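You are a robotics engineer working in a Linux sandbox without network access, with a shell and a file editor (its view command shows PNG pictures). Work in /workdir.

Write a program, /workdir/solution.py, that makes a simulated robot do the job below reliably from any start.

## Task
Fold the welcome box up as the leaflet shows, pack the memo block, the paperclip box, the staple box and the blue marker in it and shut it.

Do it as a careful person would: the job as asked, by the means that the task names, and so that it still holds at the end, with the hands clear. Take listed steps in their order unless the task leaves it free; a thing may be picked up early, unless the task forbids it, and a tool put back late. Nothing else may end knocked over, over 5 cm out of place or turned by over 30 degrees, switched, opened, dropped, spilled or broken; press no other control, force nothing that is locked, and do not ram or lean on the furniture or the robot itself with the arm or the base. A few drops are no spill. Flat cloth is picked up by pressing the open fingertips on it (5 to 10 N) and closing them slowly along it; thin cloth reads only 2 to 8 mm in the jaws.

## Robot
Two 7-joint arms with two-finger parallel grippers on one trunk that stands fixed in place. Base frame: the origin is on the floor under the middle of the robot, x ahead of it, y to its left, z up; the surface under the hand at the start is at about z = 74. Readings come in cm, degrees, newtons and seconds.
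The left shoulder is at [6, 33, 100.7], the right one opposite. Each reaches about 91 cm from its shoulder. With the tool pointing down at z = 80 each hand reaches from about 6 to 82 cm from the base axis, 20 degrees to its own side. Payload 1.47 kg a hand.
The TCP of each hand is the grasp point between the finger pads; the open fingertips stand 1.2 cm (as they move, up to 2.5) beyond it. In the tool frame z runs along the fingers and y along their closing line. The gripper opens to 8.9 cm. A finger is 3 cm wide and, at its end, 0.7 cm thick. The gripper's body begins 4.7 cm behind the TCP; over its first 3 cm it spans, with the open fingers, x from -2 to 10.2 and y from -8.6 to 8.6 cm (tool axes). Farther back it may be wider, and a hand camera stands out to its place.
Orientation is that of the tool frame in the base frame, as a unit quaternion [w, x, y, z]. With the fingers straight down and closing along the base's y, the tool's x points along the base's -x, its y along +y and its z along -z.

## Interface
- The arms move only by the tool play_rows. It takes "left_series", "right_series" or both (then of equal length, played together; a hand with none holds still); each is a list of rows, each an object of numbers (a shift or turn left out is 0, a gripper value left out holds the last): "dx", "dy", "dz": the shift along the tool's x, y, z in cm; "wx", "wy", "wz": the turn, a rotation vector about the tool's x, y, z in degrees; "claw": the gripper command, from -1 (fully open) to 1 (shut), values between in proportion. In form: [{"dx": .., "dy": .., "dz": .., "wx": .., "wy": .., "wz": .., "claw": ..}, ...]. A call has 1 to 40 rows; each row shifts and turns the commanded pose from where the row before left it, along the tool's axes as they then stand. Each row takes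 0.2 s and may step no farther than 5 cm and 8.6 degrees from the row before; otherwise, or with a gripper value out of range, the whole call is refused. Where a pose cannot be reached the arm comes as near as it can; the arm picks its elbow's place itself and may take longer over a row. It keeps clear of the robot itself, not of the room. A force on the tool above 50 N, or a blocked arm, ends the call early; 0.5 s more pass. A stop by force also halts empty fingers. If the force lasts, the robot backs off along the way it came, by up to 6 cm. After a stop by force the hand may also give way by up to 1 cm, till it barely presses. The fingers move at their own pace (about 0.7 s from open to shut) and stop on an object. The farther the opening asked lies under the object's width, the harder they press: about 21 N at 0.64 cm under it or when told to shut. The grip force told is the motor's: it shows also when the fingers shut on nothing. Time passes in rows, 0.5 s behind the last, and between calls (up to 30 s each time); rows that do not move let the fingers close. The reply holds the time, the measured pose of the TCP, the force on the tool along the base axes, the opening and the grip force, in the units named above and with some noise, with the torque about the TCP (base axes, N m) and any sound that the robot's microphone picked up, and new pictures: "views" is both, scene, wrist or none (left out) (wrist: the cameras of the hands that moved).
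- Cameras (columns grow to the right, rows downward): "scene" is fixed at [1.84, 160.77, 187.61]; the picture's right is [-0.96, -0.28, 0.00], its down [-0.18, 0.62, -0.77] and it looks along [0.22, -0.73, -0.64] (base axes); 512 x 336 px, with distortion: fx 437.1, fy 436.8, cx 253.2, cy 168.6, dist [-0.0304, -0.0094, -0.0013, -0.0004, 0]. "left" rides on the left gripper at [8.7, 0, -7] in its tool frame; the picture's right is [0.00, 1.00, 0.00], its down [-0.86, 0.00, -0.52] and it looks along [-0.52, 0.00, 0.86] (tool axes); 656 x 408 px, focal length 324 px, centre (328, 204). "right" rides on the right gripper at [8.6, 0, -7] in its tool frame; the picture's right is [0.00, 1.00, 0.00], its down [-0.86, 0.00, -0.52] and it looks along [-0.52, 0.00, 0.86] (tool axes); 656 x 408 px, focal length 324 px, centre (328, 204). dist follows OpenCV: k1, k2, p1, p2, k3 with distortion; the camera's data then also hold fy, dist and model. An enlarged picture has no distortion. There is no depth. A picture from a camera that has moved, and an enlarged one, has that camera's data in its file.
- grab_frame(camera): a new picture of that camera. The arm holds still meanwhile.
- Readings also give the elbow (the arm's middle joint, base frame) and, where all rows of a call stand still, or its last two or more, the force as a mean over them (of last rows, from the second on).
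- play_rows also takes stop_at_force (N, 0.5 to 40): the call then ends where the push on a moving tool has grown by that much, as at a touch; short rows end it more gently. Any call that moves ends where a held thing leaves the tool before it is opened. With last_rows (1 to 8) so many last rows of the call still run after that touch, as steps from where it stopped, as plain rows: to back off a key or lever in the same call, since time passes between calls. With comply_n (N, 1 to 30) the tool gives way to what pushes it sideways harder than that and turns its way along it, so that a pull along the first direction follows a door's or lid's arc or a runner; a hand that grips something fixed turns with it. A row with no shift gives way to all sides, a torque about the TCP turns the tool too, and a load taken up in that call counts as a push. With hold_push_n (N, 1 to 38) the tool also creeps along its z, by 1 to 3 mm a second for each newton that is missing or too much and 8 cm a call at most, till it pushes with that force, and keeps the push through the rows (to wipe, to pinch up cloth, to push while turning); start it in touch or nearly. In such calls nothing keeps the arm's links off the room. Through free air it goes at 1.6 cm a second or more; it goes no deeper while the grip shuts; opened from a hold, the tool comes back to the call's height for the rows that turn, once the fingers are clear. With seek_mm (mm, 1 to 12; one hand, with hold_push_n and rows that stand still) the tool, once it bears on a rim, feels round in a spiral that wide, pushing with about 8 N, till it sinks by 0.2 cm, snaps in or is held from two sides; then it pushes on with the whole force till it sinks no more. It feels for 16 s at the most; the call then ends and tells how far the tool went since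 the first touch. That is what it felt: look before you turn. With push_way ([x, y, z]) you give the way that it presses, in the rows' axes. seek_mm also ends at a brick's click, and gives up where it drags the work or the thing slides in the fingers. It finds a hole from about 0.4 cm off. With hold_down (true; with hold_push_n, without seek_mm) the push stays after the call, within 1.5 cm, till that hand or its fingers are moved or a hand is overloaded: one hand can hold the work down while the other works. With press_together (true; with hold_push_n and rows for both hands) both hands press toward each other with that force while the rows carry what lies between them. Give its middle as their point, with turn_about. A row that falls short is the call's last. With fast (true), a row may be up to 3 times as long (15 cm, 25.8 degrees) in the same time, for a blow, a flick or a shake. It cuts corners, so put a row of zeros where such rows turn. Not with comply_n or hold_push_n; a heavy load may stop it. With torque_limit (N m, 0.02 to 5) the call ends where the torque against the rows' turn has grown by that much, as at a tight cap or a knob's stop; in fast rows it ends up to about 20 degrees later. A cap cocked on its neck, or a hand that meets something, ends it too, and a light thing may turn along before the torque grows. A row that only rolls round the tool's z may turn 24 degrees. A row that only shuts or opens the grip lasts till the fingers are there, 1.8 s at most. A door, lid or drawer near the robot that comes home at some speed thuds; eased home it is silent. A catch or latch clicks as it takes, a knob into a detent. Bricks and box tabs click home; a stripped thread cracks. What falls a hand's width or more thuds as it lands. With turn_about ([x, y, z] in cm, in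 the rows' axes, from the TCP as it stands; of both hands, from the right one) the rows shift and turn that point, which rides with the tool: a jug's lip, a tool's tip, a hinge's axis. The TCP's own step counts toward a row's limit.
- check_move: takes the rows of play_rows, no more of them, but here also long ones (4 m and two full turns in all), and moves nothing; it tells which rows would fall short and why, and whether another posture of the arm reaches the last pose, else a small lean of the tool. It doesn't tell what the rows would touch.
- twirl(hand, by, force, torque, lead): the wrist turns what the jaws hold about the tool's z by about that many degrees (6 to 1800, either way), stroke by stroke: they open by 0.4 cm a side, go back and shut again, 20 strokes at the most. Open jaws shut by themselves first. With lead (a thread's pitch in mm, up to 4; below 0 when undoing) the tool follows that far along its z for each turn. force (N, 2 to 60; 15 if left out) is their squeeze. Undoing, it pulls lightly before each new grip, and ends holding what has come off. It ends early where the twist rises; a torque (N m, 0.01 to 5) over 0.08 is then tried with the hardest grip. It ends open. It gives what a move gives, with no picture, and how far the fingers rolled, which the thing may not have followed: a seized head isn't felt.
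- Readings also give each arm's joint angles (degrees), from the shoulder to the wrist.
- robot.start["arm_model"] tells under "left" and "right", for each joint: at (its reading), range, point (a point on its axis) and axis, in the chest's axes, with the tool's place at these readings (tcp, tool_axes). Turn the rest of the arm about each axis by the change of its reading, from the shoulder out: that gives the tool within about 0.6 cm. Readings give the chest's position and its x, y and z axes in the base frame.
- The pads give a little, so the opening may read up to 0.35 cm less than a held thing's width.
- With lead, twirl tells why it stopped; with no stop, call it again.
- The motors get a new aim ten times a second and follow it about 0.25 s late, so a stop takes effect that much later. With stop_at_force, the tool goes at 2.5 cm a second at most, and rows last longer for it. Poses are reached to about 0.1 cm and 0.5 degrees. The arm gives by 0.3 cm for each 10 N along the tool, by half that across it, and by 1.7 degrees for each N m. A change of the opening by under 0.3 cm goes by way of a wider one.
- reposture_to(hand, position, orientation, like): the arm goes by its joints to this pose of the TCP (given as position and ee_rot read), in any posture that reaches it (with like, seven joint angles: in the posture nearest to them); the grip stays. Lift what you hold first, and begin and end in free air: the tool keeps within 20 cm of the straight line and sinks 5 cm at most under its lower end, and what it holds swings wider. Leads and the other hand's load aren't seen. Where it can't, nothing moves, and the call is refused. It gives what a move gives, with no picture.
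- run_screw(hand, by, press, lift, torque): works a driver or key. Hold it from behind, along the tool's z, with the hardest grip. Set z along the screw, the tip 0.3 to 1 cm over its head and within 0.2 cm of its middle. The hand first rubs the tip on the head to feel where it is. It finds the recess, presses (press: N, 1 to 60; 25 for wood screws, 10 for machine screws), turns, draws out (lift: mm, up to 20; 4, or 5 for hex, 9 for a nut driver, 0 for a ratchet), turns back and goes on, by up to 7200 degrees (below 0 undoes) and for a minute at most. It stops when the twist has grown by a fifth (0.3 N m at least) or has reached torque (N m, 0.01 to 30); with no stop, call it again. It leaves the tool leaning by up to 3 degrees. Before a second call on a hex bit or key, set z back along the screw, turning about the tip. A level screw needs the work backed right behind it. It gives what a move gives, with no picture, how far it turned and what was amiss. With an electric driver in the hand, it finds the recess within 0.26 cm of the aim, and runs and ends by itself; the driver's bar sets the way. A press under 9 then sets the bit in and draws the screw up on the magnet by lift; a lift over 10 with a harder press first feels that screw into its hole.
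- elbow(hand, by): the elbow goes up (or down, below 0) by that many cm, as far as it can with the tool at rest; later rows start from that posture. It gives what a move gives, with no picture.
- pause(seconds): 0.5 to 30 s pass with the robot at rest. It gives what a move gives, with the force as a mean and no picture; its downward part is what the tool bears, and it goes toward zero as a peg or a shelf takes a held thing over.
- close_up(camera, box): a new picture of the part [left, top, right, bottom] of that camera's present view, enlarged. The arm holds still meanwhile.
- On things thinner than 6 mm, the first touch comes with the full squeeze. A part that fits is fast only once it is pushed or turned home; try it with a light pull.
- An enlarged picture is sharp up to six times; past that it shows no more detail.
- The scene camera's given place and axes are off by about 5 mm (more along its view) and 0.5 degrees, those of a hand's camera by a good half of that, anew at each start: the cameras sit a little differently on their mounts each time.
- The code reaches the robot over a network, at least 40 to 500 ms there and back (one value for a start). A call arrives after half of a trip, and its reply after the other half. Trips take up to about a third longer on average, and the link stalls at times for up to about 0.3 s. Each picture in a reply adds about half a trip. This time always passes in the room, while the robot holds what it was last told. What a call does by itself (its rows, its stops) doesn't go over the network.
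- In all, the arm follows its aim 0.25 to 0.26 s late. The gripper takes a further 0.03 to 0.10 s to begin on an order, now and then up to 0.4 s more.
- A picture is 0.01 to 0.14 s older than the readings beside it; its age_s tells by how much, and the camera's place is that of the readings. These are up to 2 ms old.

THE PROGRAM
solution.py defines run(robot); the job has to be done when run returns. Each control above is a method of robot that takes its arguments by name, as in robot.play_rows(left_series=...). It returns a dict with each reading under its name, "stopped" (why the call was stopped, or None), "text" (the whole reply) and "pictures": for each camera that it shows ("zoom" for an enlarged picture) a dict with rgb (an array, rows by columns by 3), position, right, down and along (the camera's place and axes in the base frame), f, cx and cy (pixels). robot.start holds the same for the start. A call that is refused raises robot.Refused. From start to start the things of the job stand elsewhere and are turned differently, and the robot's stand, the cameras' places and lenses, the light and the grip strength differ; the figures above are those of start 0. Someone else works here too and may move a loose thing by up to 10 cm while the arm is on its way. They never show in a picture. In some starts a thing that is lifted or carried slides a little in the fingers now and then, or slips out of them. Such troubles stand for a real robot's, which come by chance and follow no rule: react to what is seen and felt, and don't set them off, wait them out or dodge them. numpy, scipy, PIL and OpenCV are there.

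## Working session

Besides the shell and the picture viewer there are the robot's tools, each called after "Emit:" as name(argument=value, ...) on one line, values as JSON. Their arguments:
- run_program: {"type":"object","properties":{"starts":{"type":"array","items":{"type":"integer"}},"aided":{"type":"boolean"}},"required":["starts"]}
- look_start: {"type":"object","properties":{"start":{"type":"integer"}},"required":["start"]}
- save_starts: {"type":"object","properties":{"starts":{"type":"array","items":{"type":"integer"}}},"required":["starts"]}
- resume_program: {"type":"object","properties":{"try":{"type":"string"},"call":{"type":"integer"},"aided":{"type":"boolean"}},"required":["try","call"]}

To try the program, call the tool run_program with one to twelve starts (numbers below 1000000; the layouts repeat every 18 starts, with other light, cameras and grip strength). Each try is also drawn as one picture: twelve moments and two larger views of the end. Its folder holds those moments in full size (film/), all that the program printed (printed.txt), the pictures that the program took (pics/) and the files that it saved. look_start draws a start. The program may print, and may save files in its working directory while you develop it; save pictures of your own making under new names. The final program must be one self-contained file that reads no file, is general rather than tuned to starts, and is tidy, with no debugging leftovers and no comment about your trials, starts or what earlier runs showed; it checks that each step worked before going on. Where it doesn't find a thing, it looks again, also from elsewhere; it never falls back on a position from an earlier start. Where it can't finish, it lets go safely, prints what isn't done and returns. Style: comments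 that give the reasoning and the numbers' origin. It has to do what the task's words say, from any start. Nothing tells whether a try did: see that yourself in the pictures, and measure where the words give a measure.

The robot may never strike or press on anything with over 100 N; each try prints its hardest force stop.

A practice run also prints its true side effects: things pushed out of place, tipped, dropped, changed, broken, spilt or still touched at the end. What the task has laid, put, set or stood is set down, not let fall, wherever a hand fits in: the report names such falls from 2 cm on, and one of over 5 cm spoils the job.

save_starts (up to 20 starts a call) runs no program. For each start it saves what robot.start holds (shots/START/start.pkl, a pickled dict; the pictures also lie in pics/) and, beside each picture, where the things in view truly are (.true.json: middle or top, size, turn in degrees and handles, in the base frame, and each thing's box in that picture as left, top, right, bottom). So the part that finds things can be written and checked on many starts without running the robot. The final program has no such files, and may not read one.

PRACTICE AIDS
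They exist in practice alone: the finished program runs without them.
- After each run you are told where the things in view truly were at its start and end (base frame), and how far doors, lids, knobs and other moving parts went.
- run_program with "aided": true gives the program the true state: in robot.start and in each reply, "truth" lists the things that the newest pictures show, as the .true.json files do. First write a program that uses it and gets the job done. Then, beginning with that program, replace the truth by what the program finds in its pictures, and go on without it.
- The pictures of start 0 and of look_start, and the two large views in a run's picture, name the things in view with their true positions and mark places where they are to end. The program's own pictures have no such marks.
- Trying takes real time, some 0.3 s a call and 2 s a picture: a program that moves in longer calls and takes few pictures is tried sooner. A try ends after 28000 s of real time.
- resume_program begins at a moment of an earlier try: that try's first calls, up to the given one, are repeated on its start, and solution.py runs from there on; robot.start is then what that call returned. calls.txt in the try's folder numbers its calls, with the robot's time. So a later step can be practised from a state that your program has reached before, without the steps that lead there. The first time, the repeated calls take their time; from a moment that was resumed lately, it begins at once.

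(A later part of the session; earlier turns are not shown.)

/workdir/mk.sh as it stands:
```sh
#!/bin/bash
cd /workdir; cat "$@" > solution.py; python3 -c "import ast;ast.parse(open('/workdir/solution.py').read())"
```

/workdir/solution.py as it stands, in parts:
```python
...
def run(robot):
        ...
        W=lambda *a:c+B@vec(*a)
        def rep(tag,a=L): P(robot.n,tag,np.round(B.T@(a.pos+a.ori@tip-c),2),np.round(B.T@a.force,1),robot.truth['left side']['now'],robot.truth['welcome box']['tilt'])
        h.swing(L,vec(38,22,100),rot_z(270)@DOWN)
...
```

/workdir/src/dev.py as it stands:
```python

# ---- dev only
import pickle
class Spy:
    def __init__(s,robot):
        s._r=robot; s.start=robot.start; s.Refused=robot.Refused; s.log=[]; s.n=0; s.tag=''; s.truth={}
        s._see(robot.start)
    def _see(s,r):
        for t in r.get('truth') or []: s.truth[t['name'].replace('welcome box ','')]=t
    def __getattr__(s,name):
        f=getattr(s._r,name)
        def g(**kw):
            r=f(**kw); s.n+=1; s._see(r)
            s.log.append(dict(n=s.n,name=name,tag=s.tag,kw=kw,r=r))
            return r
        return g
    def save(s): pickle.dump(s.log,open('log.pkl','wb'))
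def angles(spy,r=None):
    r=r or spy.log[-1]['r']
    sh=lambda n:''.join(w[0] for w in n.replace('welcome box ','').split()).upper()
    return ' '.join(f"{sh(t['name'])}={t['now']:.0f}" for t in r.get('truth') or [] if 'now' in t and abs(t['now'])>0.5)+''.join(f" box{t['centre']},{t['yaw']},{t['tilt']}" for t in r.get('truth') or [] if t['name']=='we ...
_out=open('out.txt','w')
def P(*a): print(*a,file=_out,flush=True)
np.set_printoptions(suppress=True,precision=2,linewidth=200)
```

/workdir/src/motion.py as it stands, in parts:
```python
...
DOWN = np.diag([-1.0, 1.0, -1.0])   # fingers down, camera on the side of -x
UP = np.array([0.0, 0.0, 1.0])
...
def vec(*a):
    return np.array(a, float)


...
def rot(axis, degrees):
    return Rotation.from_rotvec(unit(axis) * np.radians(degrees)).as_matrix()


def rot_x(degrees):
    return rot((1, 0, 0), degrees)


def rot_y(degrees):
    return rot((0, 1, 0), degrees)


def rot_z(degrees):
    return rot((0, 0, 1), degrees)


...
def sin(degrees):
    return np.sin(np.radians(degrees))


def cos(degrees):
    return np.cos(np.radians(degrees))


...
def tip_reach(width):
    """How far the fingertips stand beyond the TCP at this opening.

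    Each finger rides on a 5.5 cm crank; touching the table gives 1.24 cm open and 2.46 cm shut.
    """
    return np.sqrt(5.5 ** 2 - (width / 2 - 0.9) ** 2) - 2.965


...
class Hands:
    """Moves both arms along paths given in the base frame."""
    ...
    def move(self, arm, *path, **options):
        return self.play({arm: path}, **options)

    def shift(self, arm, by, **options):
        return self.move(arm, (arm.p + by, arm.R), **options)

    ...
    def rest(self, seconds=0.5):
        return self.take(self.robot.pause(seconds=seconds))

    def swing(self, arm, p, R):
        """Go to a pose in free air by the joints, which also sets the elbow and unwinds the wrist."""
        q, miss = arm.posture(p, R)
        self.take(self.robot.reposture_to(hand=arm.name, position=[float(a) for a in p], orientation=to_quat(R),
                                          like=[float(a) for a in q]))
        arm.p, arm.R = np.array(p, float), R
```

```bash
cd /workdir; cat > src/e1.py <<'E'
def run(robot):
    robot=Spy(robot); h=Hands(robot); L,Rr=h.left,h.right
    try:
        t=robot.truth['welcome box']; B=rot_z(t['yaw']); c=vec(*t['centre'][:2],74)
        W=lambda *a:c+B@vec(*a)
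        def rep(tag,a=L): P(robot.n,tag,np.round(B.T@(a.pos+a.ori@tip-c),2),np.round(B.T@a.force,1),robot.truth['left side']['now'],robot.truth['welcome box']['tilt'])
        h.swing(L,vec(38,22,100),rot_z(270)@DOWN)
        h.swing(Rr,vec(42,-12,100),rot_z(90)@DOWN)
        Rh=B@rot_x(25)@rot_z(90)@DOWN
        h.move(Rr,(W(2.5,-5,10),Rh),(W(2.5,-5,2.8),Rh))
        h.shift(Rr,vec(0,0,-1.5),stop_at_force=3)
        h.move(Rr,*[(Rr.p,Rr.R)]*12,hold_push_n=30,hold_down=True)
        R=rot_y(1)@rot_z(270)@DOWN; w=0; N=7
        Rl=B@R; s=np.sign(R[0,1])
        tip=vec(0,s*0.7,tip_reach(w))
        c=vec(*robot.truth['welcome box']['centre'][:2],74)
        T=lambda u,z:(W(u,3,z)-Rl@tip,Rl,w)
        way=[float(x) for x in Rl.T@B@vec(1,0,0)]
        U=B@vec(1,0,0)
        def sync(): L.p=L.pos.copy()
        def push(dz,N,n=4,**kw):
            p=L.p+vec(0,0,dz); h.move(L,*[(p,L.R)]*n,hold_push_n=N,push_way=way,**kw)
        h.move(L,T(-15.4,4),T(-15.4,4),T(-15.4,4),T(-15.4,4),T(-15.4,1)); sync(); h.move(L,T(-15.4,0.6)); 
        h.shift(L,vec(0,0,-2),stop_at_force=2); rep('table'); z0=(L.p+Rl@tip)[2]-74
        h.move(L,T(-14.9,z0))
        push(0,N,12); rep('push')
        for dz in (0.3,0.2,0.2,-0.2,-0.1): push(dz,N,views='wrist'); rep(dz)
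        for k in range(6): h.move(L,(L.p-0.08*U,L.R),(L.p-0.08*U,L.R),(L.p-0.08*U,L.R),views='wrist'); rep('ease')
        h.shift(L,-0.4*U); sync(); h.shift(L,vec(0,0,-2),stop_at_force=2,views='wrist'); rep('table')
        N=10
        push(0,N,12); rep('push')
        for k in range(12):
            push(0.2 if k<4 else 0.3,N,views='wrist'); rep(k)
            if k>3 and robot.truth['left side']['now']<2: return
            if robot.truth['left side']['now']>25: break
        sync()
        for a in (30,40,50,70,90,110,130,150):
            h.move(L,T(-9.65-5.1*cos(a)-0.15*sin(a),max(0.4,3.5*sin(a))) if a<90 else T(-9.65-4*cos(a)-0.15,4*sin(a)),step=0.5,views='wrist'); h.rest(); rep(a)
            h.move(L,T(-15,0.3),step=1,views='wrist'); rep('  back')
        h.rest(5); h.shift(L,vec(0,0,0),views='wrist'); rep('5s')
        h.rest(30); h.shift(L,vec(0,0,0),views='wrist'); rep('35s')
    finally: robot.save()
E
./mk.sh src/motion.py src/dev.py src/e1.py
```

```text
(no output)
```

Emit:
run_program(starts=[6], aided=true)

```text
start 6: the program ran to its end; ended at 53 s after 31 calls; force stops 0; side effects: pack is still touched; picture: runs/014_start6/film.png
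truly, at the start (base frame, cm): welcome box middle [45.5, 6.1, 74.1], turned 15.0 degrees; memo block middle [51.8, -34.4, 75.3], turned -83.0 degrees; welcome box inside top [45.5, 6.2, 74.3], turned 15.0 degrees; paperclip box middle [54.1, -24.9, 75.4], turned -167.0 degrees; staple box middle [46.7, -26.6, 75.3], turned -174.0 degrees; blue marker middle [53.6, -43.0, 75.3], turned 102.0 degrees; blue marker cap middle [48.9, -43.9, 75.3], turned 102.0 degrees; welcome box front wall middle [48.6, -5.3, 74.1], turned to -0.0 degrees (shut 90.0, open 0.0); welcome box wall top middle [49.3, -8.0, 74.1], turned to -0.0 degrees (shut 90.0, open 0.0); welcome box inner wall middle [50.0, -10.8, 74.1], turned to -0.0 degrees (shut 90.0, open 0.0); welcome box left front ear middle [36.8, -8.4, 74.1], turned to -0.0 degrees (shut 90.0, open 0.0); welcome box left side middle [33.7, 2.9, 74.1], turned to 0.0 degrees (shut 90.0, open 0.0); welcome box right front ear middle [60.4, -2.1, 74.1], turned to -0.0 degrees (shut 90.0, open 0.0); stationery tray middle [51.7, -33.9, 74.7], turned -171.0 degrees; blue plug middle [58.3, -52.8, 74.6], turned 0.0 degrees; welcome box right side middle [57.3, 9.2, 74.1], turned to 0.0 degrees (shut 90.0, open 0.0)
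truly, at the end (base frame, cm): welcome box middle [46.6, 7.0, 74.1], turned 14.0 degrees; memo block middle [51.8, -34.4, 75.3], turned -83.0 degrees; welcome box inside top [46.5, 7.1, 74.3], turned 14.0 degrees; staple box middle [46.7, -26.6, 75.3], turned -174.0 degrees; blue marker middle [53.6, -43.0, 75.3], turned 102.0 degrees; welcome box left side middle [34.7, 4.1, 74.1], turned to 0.0 degrees (shut 90.0, open 0.0); welcome box front wall middle [49.4, -4.4, 74.2], turned to 0.0 degrees (shut 90.0, open 0.0); welcome box left back ear middle [31.9, 15.4, 74.2], turned to 0.0 degrees (shut 90.0, open 0.0); welcome box right side middle [58.4, 9.9, 74.2], turned to 0.2 degrees (shut 90.0, open 0.0); welcome box right front ear middle [61.2, -1.5, 74.2], turned to 0.0 degrees (shut 90.0, open 0.0); welcome box inner wall middle [50.7, -10.0, 74.2], turned to -0.0 degrees (shut 90.0, open 0.0); welcome box left front ear middle [37.5, -7.3, 74.2], turned to 0.0 degrees (shut 90.0, open 0.0); welcome box back wall middle [43.8, 18.4, 74.1], turned to 0.0 degrees (shut 90.0, open 0.0); welcome box right back ear middle [55.6, 21.2, 74.2], turned to 0.0 degrees (shut 90.0, open 0.0); welcome box left lid wing middle [30.2, 26.9, 74.2], turned to 0.0 degrees (shut 90.0, open 0.0); welcome box lid middle [41.1, 29.2, 74.2], turned to -0.0 degrees (shut 90.0, open 0.0)
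truly, parts that move: welcome box front wall turns from 90 (shut) to 0 (open) degrees: -0 at the start, -0 to -0 on the way, 0 at the end; welcome box wall top turns from 90 (shut) to 0 (open) degrees: -0 at the start, -0 to -0 on the way, -0 at the end; welcome box inner wall turns from 90 (shut) to 0 (open) degrees: -0 at the start, -0 to -0 on the way, -0 at the end; welcome box left front ear turns from 90 (shut) to 0 (open) degrees: -0 at the start, -0 to -0 on the way, 0 at the end; welcome box left side turns from 90 (shut) to 0 (open) degrees: 0 at the start, 0 to 12 on the way, 0 at the end; welcome box right front ear turns from 90 (shut) to 0 (open) degrees: -0 at the start, -0 to 0.1 on the way, 0 at the end; welcome box right side turns from 90 (shut) to 0 (open) degrees: 0 at the start, 0 to 0.2 on the way, 0.2 at the end; welcome box lid turns from 90 (shut) to 0 (open) degrees: 0 at the start, 0 to 0 on the way, -0 at the end
```

```bash
cd /workdir; cat $(ls -d runs/* | tail -1)/out.txt
```

```text
8 table [-15.27   3.02  -0.02] [-0.  -0.5  0.7] 0.0 0
10 push [-14.46   3.05  -0.04] [-6.2  1.4  2.8] 0.0 0
11 0.3 [-14.35   3.14   0.08] [-5.6  1.2 -0.6] 1.3 0
12 0.2 [-14.29   3.18   0.21] [-6.5  1.5 -0.6] 2.4 0
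13 0.2 [-14.21   3.19   0.36] [-6.4  1.9 -1.2] 4.5 0
14 -0.2 [-14.2    3.21   0.26] [-6.9  2.   0.1] 3.3 0
15 -0.1 [-14.19   3.21   0.19] [-7.   1.7  0.3] 2.5 0
16 ease [-14.22   3.2    0.14] [-5.3  2.3 -0.5] 1.7 0
17 ease [-14.23   3.16   0.18] [-3.4  1.9 -0.8] 2.0 0
18 ease [-14.22   3.18   0.27] [-3.9  1.  -1. ] 2.8 0
19 ease [-14.11   2.97   0.37] [0.1 0.5 0.1] 1.0 0
20 ease [-14.26   2.98   0.39] [ 0.1 -0.4  0.1] 1.0 0
21 ease [-14.26   2.98   0.39] [-0.   0.4 -0.2] 1.0 0
23 table [-14.76   2.87  -0.03] [-0.8  0.3  2. ] 1.0 0
24 push [-14.07   2.98  -0.04] [-8.   0.9  3.9] 0.7 0
25 0 [-13.94   3.1   -0.01] [-7.6  1.  -0.2] 0.9 0
26 1 [-13.75   3.17   0.13] [-8.5  1.3 -0.6] 2.4 0
27 2 [-13.65   3.21   0.28] [-9.4  2.4 -1. ] 4.2 0
28 3 [-13.63   3.22   0.47] [-8.8  2.4 -1.3] 6.3 0
29 4 [-13.48   3.25   0.73] [-9.   2.5 -1.2] 8.9 0
30 5 [-13.42   3.22   1.01] [-9.4  2.6 -2. ] 12.0 0
31 6 [-12.27   2.94   1.67] [-0.8  0.4 -0.3] 0.0 0
```

```bash
cd /workdir; ls runs/013_start6/pics | grep zoom; python3 - <<'E'
import cv2,glob,numpy as np
a=cv2.imread(glob.glob('runs/013_start6/pics/*zoom.png')[0])
b=cv2.imread(sorted(glob.glob('runs/014_start6/pics/*left.png'))[-2])
g=lambda im:(255*(im/255.)**0.5).astype('u1')
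cv2.imwrite('v/a.png',np.hstack([g(a),g(b)]))
E
```

```text
003_zoom.json
003_zoom.png
```

View /workdir/v/a.png

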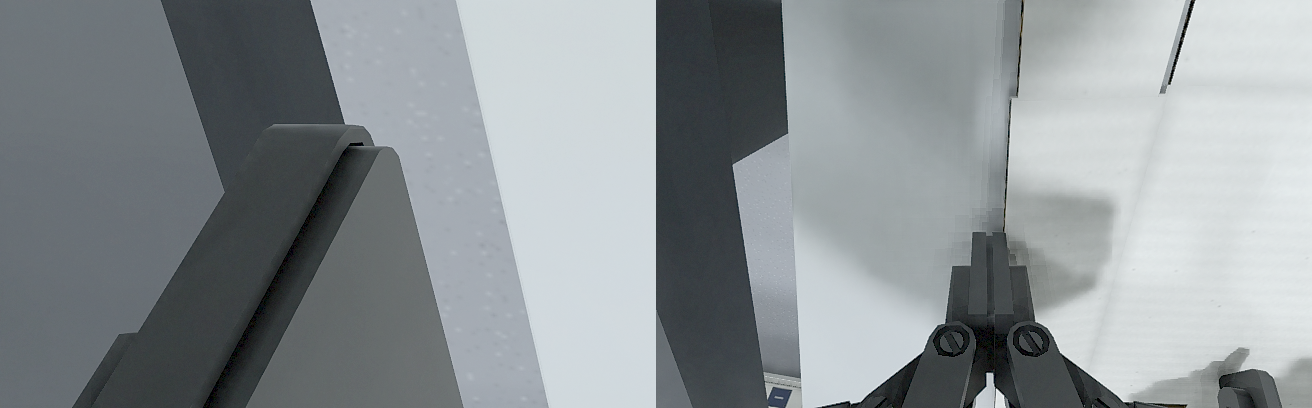

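```bash
cd /workdir; cat > src/e1.py <<'E'
def run(robot):
    robot=Spy(robot); h=Hands(robot); L,Rr=h.left,h.right
    try:
        t=robot.truth['welcome box']; B=rot_z(t['yaw']); c=vec(*t['centre'][:2],74)
        W=lambda *a:c+B@vec(*a)
        w=6.0
        tA=vec(1.5,w/2+0.3,tip_reach(w)); tB=tA*[1,-1,1]
        def rep(tag,a=L): P(robot.n,tag,np.round(B.T@(a.pos+a.ori@tA-c),2),np.round(B.T@(a.pos+a.ori@tB-c),2),np.round(B.T@a.force,1),np.round(B.T@Rr.force),robot.truth['left side']['now'],robot.truth['welcome box']['centre'],robot.truth['welcome box']['tilt'])
        def sync(a=L): a.p=a.pos.copy()
        def way(a,d): return [float(x) for x in a.R.T@d]
        U=B@vec(1,0,0)
        h.swing(L,vec(38,22,100),rot_z(180)@DOWN)
        h.swing(Rr,vec(42,-12,100),rot_z(90)@DOWN)
        Rh=B@rot_x(25)@rot_z(90)@DOWN
        h.move(Rr,(W(2.5,-6,10),Rh),(W(2.5,-6,2.8),Rh))
        h.shift(Rr,vec(0,0,-1.5),stop_at_force=3)
        h.move(Rr,*[(Rr.p,Rr.R)]*12,hold_push_n=30,hold_down=True,push_way=way(Rr,-UP))
        c=vec(*robot.truth['welcome box']['centre'][:2],74)
        R0=B@rot_z(180)@DOWN     # tool y = -v: finger A is the one nearer the holder
        R1=rot_z(4)@R0
        T=lambda u,z,R,t=tA:(W(u,3.5+(R0@t)@(B@vec(0,1,0)),z)-R@t,R,w)
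        h.move(L,T(-15.3,4,R1),T(-15.3,1,R1)); sync(); h.move(L,T(-15.3,0.6,R1)); 
        h.shift(L,vec(0,0,-2),stop_at_force=2); rep('table')
        h.shift(L,0.4*U+0.03*UP)
        N=9
        h.move(L,*[(L.p,L.R)]*8,hold_push_n=N,push_way=way(L,U)); rep('push')
        def about(t,axis,deg,n,**kw):
            R=rot(axis,deg)@L.R; p=L.p+L.R@t-R@t
            h.move(L,(p,R),(p,R),(p,R),turn=abs(deg)/n,hold_push_n=N,push_way=way(L,U),views='wrist',**kw); rep(deg)
        about(tB,U,-5,4); about(tB,U,-3.5,3)
        about(tA,UP,-4,3); about(tA,UP,-3,3)
        about(tB,U,8.5,4); about(tB,UP,3,2)
        for k in range(8):
            p=L.p+0.3*UP; h.move(L,*[(p,L.R)]*3,hold_push_n=N,push_way=way(L,U),views='wrist'); rep(k)
            if robot.truth['left side']['now']<2: return
            if robot.truth['left side']['now']>28: break
        sync(); L.R=R0
        for a in (40,50,70,90,110,130,150):
            h.move(L,T(-9.65-5.1*cos(a)-0.15*sin(a),max(0.4,3.5*sin(a)),R0) if a<90 else T(-9.65-4*cos(a)-0.15,4*sin(a),R0),step=0.5,views='wrist'); h.rest(); rep(a)
            if a>=70: h.move(L,T(-14.5,0.3,R0),step=1,views='wrist'); rep('  back')
        h.rest(5); h.shift(L,vec(0,0,0),views='wrist'); rep('5s')
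        h.rest(30); h.shift(L,vec(0,0,0),views='wrist'); rep('35s')
        h.shift(L,vec(0,0,8))
        h.shift(Rr,0.6*UP); sync(Rr); h.move(Rr,*[(Rr.p,Rr.R)]*10,hold_push_n=10,push_way=way(Rr,-UP)); rep('press',Rr)
        for k in range(2): h.move(Rr,(Rr.p-2*U,Rr.R),step=0.5,hold_push_n=10,push_way=way(Rr,-UP),views='wrist'); rep('drag',Rr)
    finally: robot.save()
E
./mk.sh src/motion.py src/dev.py src/e1.py
```

```text
(no output)
```

Emit:
run_program(starts=[6], aided=true)

```text
start 6: the program ran to its end; ended at 121 s after 51 calls; force stops 1, the hardest at 50 N; side effects: pack is still touched; picture: runs/015_start6/film.png
truly, at the start (base frame, cm): welcome box middle [45.5, 6.1, 74.1], turned 15.0 degrees; memo block middle [51.8, -34.4, 75.3], turned -83.0 degrees; welcome box inside top [45.5, 6.2, 74.3], turned 15.0 degrees; paperclip box middle [54.1, -24.9, 75.4], turned -167.0 degrees; staple box middle [46.7, -26.6, 75.3], turned -174.0 degrees; blue marker middle [53.6, -43.0, 75.3], turned 102.0 degrees; blue marker cap middle [48.9, -43.9, 75.3], turned 102.0 degrees; welcome box front wall middle [48.6, -5.3, 74.1], turned to -0.0 degrees (shut 90.0, open 0.0); welcome box wall top middle [49.3, -8.0, 74.1], turned to -0.0 degrees (shut 90.0, open 0.0); welcome box inner wall middle [50.0, -10.8, 74.1], turned to -0.0 degrees (shut 90.0, open 0.0); welcome box left front ear middle [36.8, -8.4, 74.1], turned to -0.0 degrees (shut 90.0, open 0.0); welcome box left side middle [33.7, 2.9, 74.1], turned to 0.0 degrees (shut 90.0, open 0.0); welcome box right front ear middle [60.4, -2.1, 74.1], turned to -0.0 degrees (shut 90.0, open 0.0); stationery tray middle [51.7, -33.9, 74.7], turned -171.0 degrees; blue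 plug middle [58.3, -52.8, 74.6], turned 0.0 degrees; welcome box right side middle [57.3, 9.2, 74.1], turned to 0.0 degrees (shut 90.0, open 0.0)
truly, at the end (base frame, cm): welcome box middle [49.6, 6.1, 74.1], turned 6.0 degrees; memo block middle [51.8, -34.4, 75.3], turned -83.0 degrees; welcome box inside top [49.6, 6.2, 74.3], turned 6.0 degrees; staple box middle [46.7, -26.6, 75.3], turned -174.0 degrees; blue marker middle [53.6, -43.0, 75.3], turned 102.0 degrees; welcome box front wall middle [50.8, -5.6, 74.2], turned to 0.0 degrees (shut 90.0, open 0.0); welcome box wall top middle [51.1, -8.5, 74.2], turned to -0.0 degrees (shut 90.0, open 0.0); welcome box left side middle [37.5, 4.8, 74.6], turned to 10.3 degrees (shut 90.0, open 0.0); welcome box left front ear middle [38.8, -6.9, 74.6], turned to 0.0 degrees (shut 90.0, open 0.0); welcome box inner wall middle [51.4, -11.3, 74.2], turned to -0.0 degrees (shut 90.0, open 0.0); welcome box right side middle [61.8, 7.4, 74.2], turned to 0.2 degrees (shut 90.0, open 0.0); welcome box right front ear middle [63.0, -4.3, 74.2], turned to 0.5 degrees (shut 90.0, open 0.0); welcome box left back ear middle [36.3, 16.4, 74.6], turned to 0.0 degrees (shut 90.0, open 0.0); welcome box back wall middle [48.4, 17.7, 74.1], turned to 0.0 degrees (shut 90.0, open 0.0); welcome box right back ear middle [60.5, 19.0, 74.2], turned to 0.0 degrees (shut 90.0, open 0.0); welcome box left lid wing middle [36.1, 28.0, 74.2], turned to 0.1 degrees (shut 90.0, open 0.0)
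truly, parts that move: welcome box front wall turns from 90 (shut) to 0 (open) degrees: -0 at the start, -0 to 0.1 on the way, 0 at the end; welcome box wall top turns from 90 (shut) to 0 (open) degrees: -0 at the start, -0 to -0 on the way, -0 at the end; welcome box inner wall turns from 90 (shut) to 0 (open) degrees: -0 at the start, -0 to -0 on the way, -0 at the end; welcome box left front ear turns from 90 (shut) to 0 (open) degrees: -0 at the start, -0 to -0 on the way, 0 at the end; welcome box left side turns from 90 (shut) to 0 (open) degrees: 0 at the start, 0 to 29.2 on the way, 10.3 at the end; welcome box right front ear turns from 90 (shut) to 0 (open) degrees: -0 at the start, -0 to 0.6 on the way, 0.5 at the end; welcome box right side turns from 90 (shut) to 0 (open) degrees: 0 at the start, 0 to 0.2 on the way, 0.2 at the end; welcome box lid turns from 90 (shut) to 0 (open) degrees: 0 at the start, 0 to 0 on the way, 0 at the end
```

```bash
cd /workdir; cat $(ls -d runs/* | tail -1)/out.txt
```

```text
8 table [-15.12   0.18   0.01] [-15.56   6.77   0.02] [0.1 0.3 0.2] [-8. -3. 28.] 0.0 [45.6, 6.1, 74.1] 0
10 push [-14.42   0.27   0.01] [-14.76   6.86   0.03] [-7.   0.6  1.8] [-6. -2. 29.] -0.0 [45.9, 6.2, 74.1] 0
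11 -5 [-14.28   0.32   0.52] [-14.66   6.89   0.02] [-8.4  1.1  2.4] [-5. -1. 30.] 5.5 [46.0, 6.3, 74.1] 0
12 -3.5 [-14.15   0.32   0.91] [-14.53   6.85   0.  ] [-8.1  0.4  2. ] [-5. -1. 29.] 8.5 [46.1, 6.3, 74.1] 0
13 -4 [-14.13   0.35   0.91] [-14.09   6.89   0.02] [-7.8 -0.2  1.8] [-5. -2. 29.] 8.3 [46.1, 6.3, 74.1] 0
14 -3 [-14.14   0.42   0.92] [-13.86   6.94  -0.  ] [-9.4  1.9  3.4] [-3. -1. 28.] 8.1 [46.3, 6.3, 74.1] 0
15 8.5 [-14.1    0.38  -0.02] [-13.77   6.97  -0.02] [-9.2  3.   4. ] [-3. -0. 28.] 7.8 [46.3, 6.3, 74.1] 0
16 3 [-13.89   0.27  -0.04] [-13.81   6.87   0.01] [-8.9  1.7  3.2] [-3. -0. 30.] 7.5 [46.4, 6.4, 74.1] 0
17 0 [-13.86   0.36   0.04] [-13.77   6.96   0.1 ] [-8.   1.4 -1.4] [-3. -1. 30.] 7.7 [46.4, 6.4, 74.1] 0
18 1 [-13.79   0.37   0.3 ] [-13.71   6.97   0.36] [-8.   1.2 -2.1] [-3. -1. 30.] 10.8 [46.4, 6.4, 74.1] 0
19 2 [-13.72   0.41   0.57] [-13.64   7.     0.65] [-7.7  0.4 -2.6] [-3. -0. 29.] 13.7 [46.4, 6.4, 74.1] 0
20 3 [-13.61   0.38   0.9 ] [-13.54   6.98   0.98] [-8.1  0.5 -2.9] [-3. -0. 29.] 17.8 [46.4, 6.4, 74.1] 0
21 4 [-13.51   0.38   1.24] [-13.42   6.98   1.32] [-7.9  0.4 -2.3] [-3. -0. 29.] 21.6 [46.4, 6.4, 74.1] 0
22 5 [-13.39   0.39   1.49] [-13.3    6.99   1.57] [-7.1  0.6 -2.3] [-3. -1. 29.] 24.9 [46.5, 6.4, 74.1] 0
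23 6 [-13.22   0.38   1.86] [-13.13   6.98   1.92] [-7.1  1.2 -1.9] [-3. -1. 29.] 29.2 [46.5, 6.4, 74.1] 0
25 40 [-13.34   0.03   2.36] [-13.35   6.63   2.36] [-0.2 -0.1  0.1] [-3. -1. 29.] 9.1 [46.5, 6.4, 74.1] 0
27 50 [-12.72   0.01   2.84] [-12.72   6.61   2.84] [ 0.1  0.1 -0.1] [-3. -0. 29.] 9.1 [46.5, 6.4, 74.1] 0
29 70 [-11.19   0.03   3.49] [-11.2    6.63   3.49] [ 0.3 -0.1  0.2] [-3. -1. 29.] 9.1 [46.5, 6.4, 74.1] 0
30   back [-14.17   0.08   0.45] [-14.18   6.68   0.47] [ 0.8 -0.7 -0.2] [-4. -1. 30.] 7.2 [46.5, 6.4, 74.1] 0
32 90 [-9.43  0.08  4.05] [-9.43  6.68  4.05] [-0.1  0.2  0.3] [-1. -1. 29.] 10.5 [46.9, 6.5, 74.1] 0
33   back [-14.17   0.     0.54] [-14.18   6.6    0.54] [-0.6 -0.3 -0.2] [-1. -1. 30.] 10.5 [46.9, 6.5, 74.1] 0
35 110 [-11.79   0.06   2.06] [-11.59   6.66   2.1 ] [ 0.2 -0.  -0.3] [-0. -1.  3.] 9.4 [48.1, 6.7, 74.1] 0
36   back [-14.7    0.21   0.29] [-14.71   6.81   0.32] [0.4 0.4 0.6] [-0. -1.  3.] 9.4 [48.1, 6.7, 74.1] 0
38 130 [-7.46  0.26  3.  ] [-7.47  6.86  3.03] [ 0.3 -0.  -0.1] [ 0. -1.  3.] 9.4 [48.1, 6.7, 74.1] 0
39   back [-14.81   0.31   0.19] [-14.81   6.91   0.22] [ 0.3  0.  -0.9] [-0. -1.  3.] 8.7 [48.1, 6.7, 74.1] 0
41 150 [-6.58  0.26  1.93] [-6.59  6.86  1.96] [ 0.2  0.2 -0. ] [ 0. -0.  4.] 10.3 [50.9, 6.5, 74.1] 0
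42   back [-14.73   0.32   0.18] [-14.74   6.92   0.21] [-0.3 -0.   0. ] [ 1. -1.  3.] 10.3 [50.9, 6.5, 74.1] 0
44 5s [-14.69   0.35   0.18] [-14.7    6.95   0.21] [ 0.1 -0.  -0.2] [ 0. -0.  3.] 10.3 [50.9, 6.5, 74.1] 0
46 35s [-14.69   0.35   0.18] [-14.7    6.95   0.21] [ 0.1 -0.3  0.4] [ 0. -0.  4.] 10.3 [50.9, 6.5, 74.1] 0
49 press [ 0.38 -6.38 -0.56] [ 6.97 -6.46 -0.39] [-2.9 -1.   8.9] [-3. -1.  9.] 10.3 [50.9, 6.5, 74.1] 0
50 drag [-1.15 -6.33 -0.85] [ 5.44 -6.42 -0.53] [3.4 0.7 7.7] [3. 1. 8.] 10.3 [50.6, 6.4, 74.1] 0
51 drag [-2.99 -6.29 -0.93] [ 3.6  -6.41 -0.55] [ 5.  -0.3 10.2] [ 5. -0. 10.] 10.3 [49.6, 6.1, 74.1] 0
```

```bash
cd /workdir && ls && cat src/motion.py && cat src/dev.py && cat src/e1.py && cat mk.sh show.py
```

```text
an1.py
lib0.py
mk.sh
pics
runs
shots
show.py
solution.py
src
start0
v
import re

import cv2
import numpy as np
from scipy.optimize import least_squares
from scipy.spatial.transform import Rotation

# ---------------------------------------------------------------- geometry helpers

DOWN = np.diag([-1.0, 1.0, -1.0])   # fingers down, camera on the side of -x
UP = np.array([0.0, 0.0, 1.0])


class Failed(Exception):
    """A step didn't work and can't be put right."""


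def vec(*a):
    return np.array(a, float)


def unit(a):
    return np.asarray(a, float) / np.linalg.norm(a)


def rot(axis, degrees):
    return Rotation.from_rotvec(unit(axis) * np.radians(degrees)).as_matrix()


def rot_x(degrees):
    return rot((1, 0, 0), degrees)


def rot_y(degrees):
    return rot((0, 1, 0), degrees)


def rot_z(degrees):
    return rot((0, 0, 1), degrees)


def turn_between(R0, R1):
    """Rotation vector (degrees, in R0's axes) that takes R0 to R1."""
    return np.degrees(Rotation.from_matrix(R0.T @ R1).as_rotvec())


def turned(R, rotvec):
    return R @ Rotation.from_rotvec(np.radians(rotvec)).as_matrix()


def from_quat(q):
    return Rotation.from_quat([q[1], q[2], q[3], q[0]]).as_matrix()


def to_quat(R):
    x, y, z, w = Rotation.from_matrix(R).as_quat()
    return [float(w), float(x), float(y), float(z)]


def sin(degrees):
    return np.sin(np.radians(degrees))


def cos(degrees):
    return np.cos(np.radians(degrees))


def wrap(degrees):
    return (degrees + 180.0) % 360.0 - 180.0


# ---------------------------------------------------------------- the arms

OPEN = 8.9


def tip_reach(width):
    """How far the fingertips stand beyond the TCP at this opening.

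    Each finger rides on a 5.5 cm crank; touching the table gives 1.24 cm open and 2.46 cm shut.
    """
    return np.sqrt(5.5 ** 2 - (width / 2 - 0.9) ** 2) - 2.965


def claw_for(width):
    return float(np.clip(1.0 - 2.0 * width / OPEN, -1.0, 1.0))


class Arm:
    """One arm: its kinematics, and the pose that it was last told (rows are relative to that)."""

    def __init__(self, name, start):
        self.name = name
        model = start["arm_model"][name]
        chest, axes = np.array(start["chest position"]), np.array(start["chest axes"]).T
        self.at = np.array(model["at"])
        self.limits = np.array(model["range"])
        self.points = chest + np.array(model["point"]) @ axes.T
        self.axes = np.array([unit(axes @ a) for a in model["axis"]])
        self.tcp0 = chest + axes @ model["tcp"]
        self.R0 = Rotation.from_matrix(axes @ np.array(model["tool_axes"]).T).as_matrix()
        self.shoulder = self.points[0]
        self.read(start)
        self.p, self.R, self.opening = self.pos.copy(), self.ori.copy(), OPEN

    def read(self, reply):
        n = self.name
        self.pos, self.ori = np.array(reply[n + "_position"]), from_quat(reply[n + "_ee_rot"])
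        self.force = np.array(reply.get(n + "_mean force", reply[n + "_force"]))
        self.width = reply[n + "_width"]
        self.joints = np.array(reply[n + "_joint angles"])

    def forward(self, q):
        """TCP, tool axes, and a point and the axis of each joint, at joint angles q."""
        R, t = np.eye(3), np.zeros(3)
        points, axes = [], []
        turns = Rotation.from_rotvec(self.axes * np.radians(q - self.at)[:, None]).as_matrix()
        for point, axis, turn in zip(self.points, self.axes, turns):
            points.append(R @ point + t)
            axes.append(R @ axis)
            t = t + R @ (point - turn @ point)
            R = R @ turn
        return R @ self.tcp0 + t, R @ self.R0, np.array(points), np.array(axes)

    def solve(self, p, R, seed):
        """Joint angles for a pose, drawn toward the seed, and the miss that is left (cm)."""
        q = np.array(seed, float)
        lo, hi = self.limits[:, 0] + 4, self.limits[:, 1] - 4
        for i in range(60):
            tcp, ori, points, axes = self.forward(q)
            # 20 cm of position error weigh as much as one radian.
            miss = np.r_[(p - tcp) / 20, Rotation.from_matrix(R @ ori.T).as_rotvec()]
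            if i > 12 and np.linalg.norm(miss) < 1e-3:
                break
            J = np.vstack([np.cross(axes, tcp - points).T / 20, axes.T])
            inverse = J.T @ np.linalg.inv(J @ J.T + 1e-3 * np.eye(6))
            step = inverse @ miss
            if i < 12:
                step += (np.eye(7) - inverse @ J) @ np.radians(seed - q) * 0.3
            q = np.clip(q + np.degrees(step) / max(1.0, np.abs(step).max() / 0.4), lo, hi)
        return q, 20 * np.linalg.norm(miss)

    def posture(self, p, R):
        """An elbow-up posture for a pose, with the wrist roll as far from its stops as it can be."""
        side = 1 if self.name == "left" else -1
        wrist = p - 24.7 * R[:, 2] - self.shoulder
        bearing = np.degrees(np.arctan2(wrist[1], wrist[0]))
        yaw = np.degrees(np.arctan2(-R[0, 1], R[1, 1]))
        best = None
        for shift in (0, 120, -120):
            roll = np.clip(wrap(side * (yaw - bearing - 180) + shift), -150, 150)
            seed = vec(-side * bearing, 5, 0, 115, 0, 60, roll)
            q, miss = self.solve(p, R, seed)
            cost = 100 * miss + np.abs(q - seed)[[0, 2, 4]].sum() + 3 * max(0, abs(q[6]) - 140)
            if best is None or cost < best[0]:
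                best = cost, q, miss
            if miss < 0.05 and cost < 80:
                break
        return best[1], best[2]


class Hands:
    """Moves both arms along paths given in the base frame."""

    def __init__(self, robot):
        self.robot = robot
        self.left, self.right = Arm("left", robot.start), Arm("right", robot.start)
        self.reply = robot.start

    def take(self, reply):
        self.reply = reply
        self.left.read(reply)
        self.right.read(reply)
        return reply

    @staticmethod
    def steps(arm, path, step, turn):
        """Cut a path of (TCP, axes[, opening]) into poses one row apart."""
        poses, p0, R0, w0 = [], arm.p, arm.R, arm.opening
        for p1, R1, *rest in path:
            w1 = rest[0] if rest else w0
            rotvec = turn_between(R0, R1)
            n = int(max(1, np.ceil(np.linalg.norm(p1 - p0) / step - 1e-6), np.ceil(np.linalg.norm(rotvec) / turn - 1e-6)))
            for s in np.arange(1, n + 1) / n:
                poses.append((p0 + (p1 - p0) * s, turned(R0, rotvec * s), w0 + (w1 - w0) * s))
            p0, R0, w0 = p1, R1, w1
        return poses

    @staticmethod
    def rows(arm, poses):
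        rows, p0, R0, w0 = [], arm.p, arm.R, arm.opening
        for p, R, w in poses:
            row = dict(zip(("dx", "dy", "dz", "wx", "wy", "wz"), map(float, np.r_[R0.T @ (p - p0), turn_between(R0, R)])))
            if w != w0:
                row["claw"] = claw_for(w)
            rows.append(row)
            p0, R0, w0 = p, R, w
        return rows

    def play(self, paths, step=4.0, turn=8.0, **options):
        """Play {arm: path} together. Returns why it was stopped, or None."""
        poses = {arm: self.steps(arm, path, step, turn) for arm, path in paths.items()}
        count = max(map(len, poses.values()))
        for series in poses.values():
            series += [series[-1]] * (count - len(series))
        for first in range(0, count, 40):
            part = {arm: series[first:first + 40] for arm, series in poses.items()}
            reply = self.take(self.robot.play_rows(
                **{arm.name + "_series": self.rows(arm, series) for arm, series in part.items()}, **options))
            for arm, series in part.items():
                if reply["stopped"]:
                    self.after_stop(arm, series, reply["stopped"])
                else:
                    arm.p, arm.R, arm.opening = series[-1]
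            if reply["stopped"]:
                return reply["stopped"]
        return None

    @staticmethod
    def after_stop(arm, series, why):
        """After a stop the commanded pose lies on the stopped row's line, as far as the tool got."""
        row = re.search(r"row (\d+)", why)
        series = [(arm.p, arm.R, arm.opening)] + series
        last = min(int(row.group(1)), len(series) - 1) if row else len(series) - 1
        best = None
        for (p0, R0, _), (p1, R1, w1) in zip(series[:last], series[1:last + 1]):
            s = np.clip((arm.pos - p0) @ (p1 - p0) / max((p1 - p0) @ (p1 - p0), 1e-9), 0, 1)
            p = p0 + s * (p1 - p0)
            if best is None or np.linalg.norm(p - arm.pos) <= best[0]:
                best = np.linalg.norm(p - arm.pos), p, turned(R0, s * turn_between(R0, R1)), w1
        off, arm.p, arm.R, arm.opening = best
        if off > 0.5 or np.linalg.norm(turn_between(arm.R, arm.ori)) > 2:
            arm.p, arm.R = arm.pos.copy(), arm.ori.copy()

    def move(self, arm, *path, **options):
        return self.play({arm: path}, **options)

    def shift(self, arm, by, **options):
        return self.move(arm, (arm.p + by, arm.R), **options)

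    def grip(self, arm, opening):
        return self.move(arm, (arm.p, arm.R, opening), (arm.p, arm.R))

    def rest(self, seconds=0.5):
        return self.take(self.robot.pause(seconds=seconds))

    def swing(self, arm, p, R):
        """Go to a pose in free air by the joints, which also sets the elbow and unwinds the wrist."""
        q, miss = arm.posture(p, R)
        self.take(self.robot.reposture_to(hand=arm.name, position=[float(a) for a in p], orientation=to_quat(R),
                                          like=[float(a) for a in q]))
        arm.p, arm.R = np.array(p, float), R

# ---- dev only
import pickle
class Spy:
    def __init__(s,robot):
        s._r=robot; s.start=robot.start; s.Refused=robot.Refused; s.log=[]; s.n=0; s.tag=''; s.truth={}
        s._see(robot.start)
    def _see(s,r):
        for t in r.get('truth') or []: s.truth[t['name'].replace('welcome box ','')]=t
    def __getattr__(s,name):
        f=getattr(s._r,name)
        def g(**kw):
            r=f(**kw); s.n+=1; s._see(r)
            s.log.append(dict(n=s.n,name=name,tag=s.tag,kw=kw,r=r))
            return r
        return g
    def save(s): pickle.dump(s.log,open('log.pkl','wb'))
def angles(spy,r=None):
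    r=r or spy.log[-1]['r']
    sh=lambda n:''.join(w[0] for w in n.replace('welcome box ','').split()).upper()
    return ' '.join(f"{sh(t['name'])}={t['now']:.0f}" for t in r.get('truth') or [] if 'now' in t and abs(t['now'])>0.5)+''.join(f" box{t['centre']},{t['yaw']},{t['tilt']}" for t in r.get('truth') or [] if t['name']=='welcome box')
_out=open('out.txt','w')
def P(*a): print(*a,file=_out,flush=True)
np.set_printoptions(suppress=True,precision=2,linewidth=200)
def run(robot):
    robot=Spy(robot); h=Hands(robot); L,Rr=h.left,h.right
    try:
        t=robot.truth['welcome box']; B=rot_z(t['yaw']); c=vec(*t['centre'][:2],74)
        W=lambda *a:c+B@vec(*a)
        w=6.0
        tA=vec(1.5,w/2+0.3,tip_reach(w)); tB=tA*[1,-1,1]
        def rep(tag,a=L): P(robot.n,tag,np.round(B.T@(a.pos+a.ori@tA-c),2),np.round(B.T@(a.pos+a.ori@tB-c),2),np.round(B.T@a.force,1),np.round(B.T@Rr.force),robot.truth['left side']['now'],robot.truth['welcome box']['centre'],robot.truth['welcome box']['tilt'])
        def sync(a=L): a.p=a.pos.copy()
        def way(a,d): return [float(x) for x in a.R.T@d]
        U=B@vec(1,0,0)
        h.swing(L,vec(38,22,100),rot_z(180)@DOWN)
        h.swing(Rr,vec(42,-12,100),rot_z(90)@DOWN)
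        Rh=B@rot_x(25)@rot_z(90)@DOWN
        h.move(Rr,(W(2.5,-6,10),Rh),(W(2.5,-6,2.8),Rh))
        h.shift(Rr,vec(0,0,-1.5),stop_at_force=3)
        h.move(Rr,*[(Rr.p,Rr.R)]*12,hold_push_n=30,hold_down=True,push_way=way(Rr,-UP))
        c=vec(*robot.truth['welcome box']['centre'][:2],74)
        R0=B@rot_z(180)@DOWN     # tool y = -v: finger A is the one nearer the holder
        R1=rot_z(4)@R0
        T=lambda u,z,R,t=tA:(W(u,3.5+(R0@t)@(B@vec(0,1,0)),z)-R@t,R,w)
        h.move(L,T(-15.3,4,R1),T(-15.3,1,R1)); sync(); h.move(L,T(-15.3,0.6,R1)); 
        h.shift(L,vec(0,0,-2),stop_at_force=2); rep('table')
        h.shift(L,0.4*U+0.03*UP)
        N=9
        h.move(L,*[(L.p,L.R)]*8,hold_push_n=N,push_way=way(L,U)); rep('push')
        def about(t,axis,deg,n,**kw):
            R=rot(axis,deg)@L.R; p=L.p+L.R@t-R@t
            h.move(L,(p,R),(p,R),(p,R),turn=abs(deg)/n,hold_push_n=N,push_way=way(L,U),views='wrist',**kw); rep(deg)
        about(tB,U,-5,4); about(tB,U,-3.5,3)
        about(tA,UP,-4,3); about(tA,UP,-3,3)
        about(tB,U,8.5,4); about(tB,UP,3,2)
        for k in range(8):
            p=L.p+0.3*UP; h.move(L,*[(p,L.R)]*3,hold_push_n=N,push_way=way(L,U),views='wrist'); rep(k)
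            if robot.truth['left side']['now']<2: return
            if robot.truth['left side']['now']>28: break
        sync(); L.R=R0
        for a in (40,50,70,90,110,130,150):
            h.move(L,T(-9.65-5.1*cos(a)-0.15*sin(a),max(0.4,3.5*sin(a)),R0) if a<90 else T(-9.65-4*cos(a)-0.15,4*sin(a),R0),step=0.5,views='wrist'); h.rest(); rep(a)
            if a>=70: h.move(L,T(-14.5,0.3,R0),step=1,views='wrist'); rep('  back')
        h.rest(5); h.shift(L,vec(0,0,0),views='wrist'); rep('5s')
        h.rest(30); h.shift(L,vec(0,0,0),views='wrist'); rep('35s')
        h.shift(L,vec(0,0,8))
        h.shift(Rr,0.6*UP); sync(Rr); h.move(Rr,*[(Rr.p,Rr.R)]*10,hold_push_n=10,push_way=way(Rr,-UP)); rep('press',Rr)
        for k in range(2): h.move(Rr,(Rr.p-2*U,Rr.R),step=0.5,hold_push_n=10,push_way=way(Rr,-UP),views='wrist'); rep('drag',Rr)
    finally: robot.save()
#!/bin/bash
cd /workdir; cat "$@" > solution.py; python3 -c "import ast;ast.parse(open('/workdir/solution.py').read())"
import sys,glob,cv2,numpy as np,re
# show.py run cam cols n1 n2 ... (picture file indices) ; 'last'
run=sorted(glob.glob(f'/workdir/runs/{int(sys.argv[1]):03d}_*'))[0]
cols=int(sys.argv[2]); fs=[]
for a in sys.argv[3:]:
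    if a[0]=='f': fs+=sorted(glob.glob(f'{run}/film/{int(a[1:]):02d}_*.png'))
    else:
        m=re.match(r'(\d+)(.*)',a); fs+=sorted(glob.glob(f'{run}/pics/{int(m.group(1)):03d}_{m.group(2)}*.png'))
I=[]
for f in fs:
    im=cv2.resize(cv2.imread(f),(656,408)); im=(255*(im/255.)**0.75).astype('u1')
    cv2.putText(im,f.split('/')[-1][:-4],(5,20),0,0.7,(0,255,255),2); I.append(im)
while len(I)%cols: I.append(I[0]*0)
g=np.vstack([np.hstack(I[i:i+cols]) for i in range(0,len(I),cols)])
if g.shape[1]>1400: g=cv2.resize(g,None,fx=1400/g.shape[1],fy=1400/g.shape[1],interpolation=cv2.INTER_AREA)
cv2.imwrite('/workdir/v/a.png',g)
```

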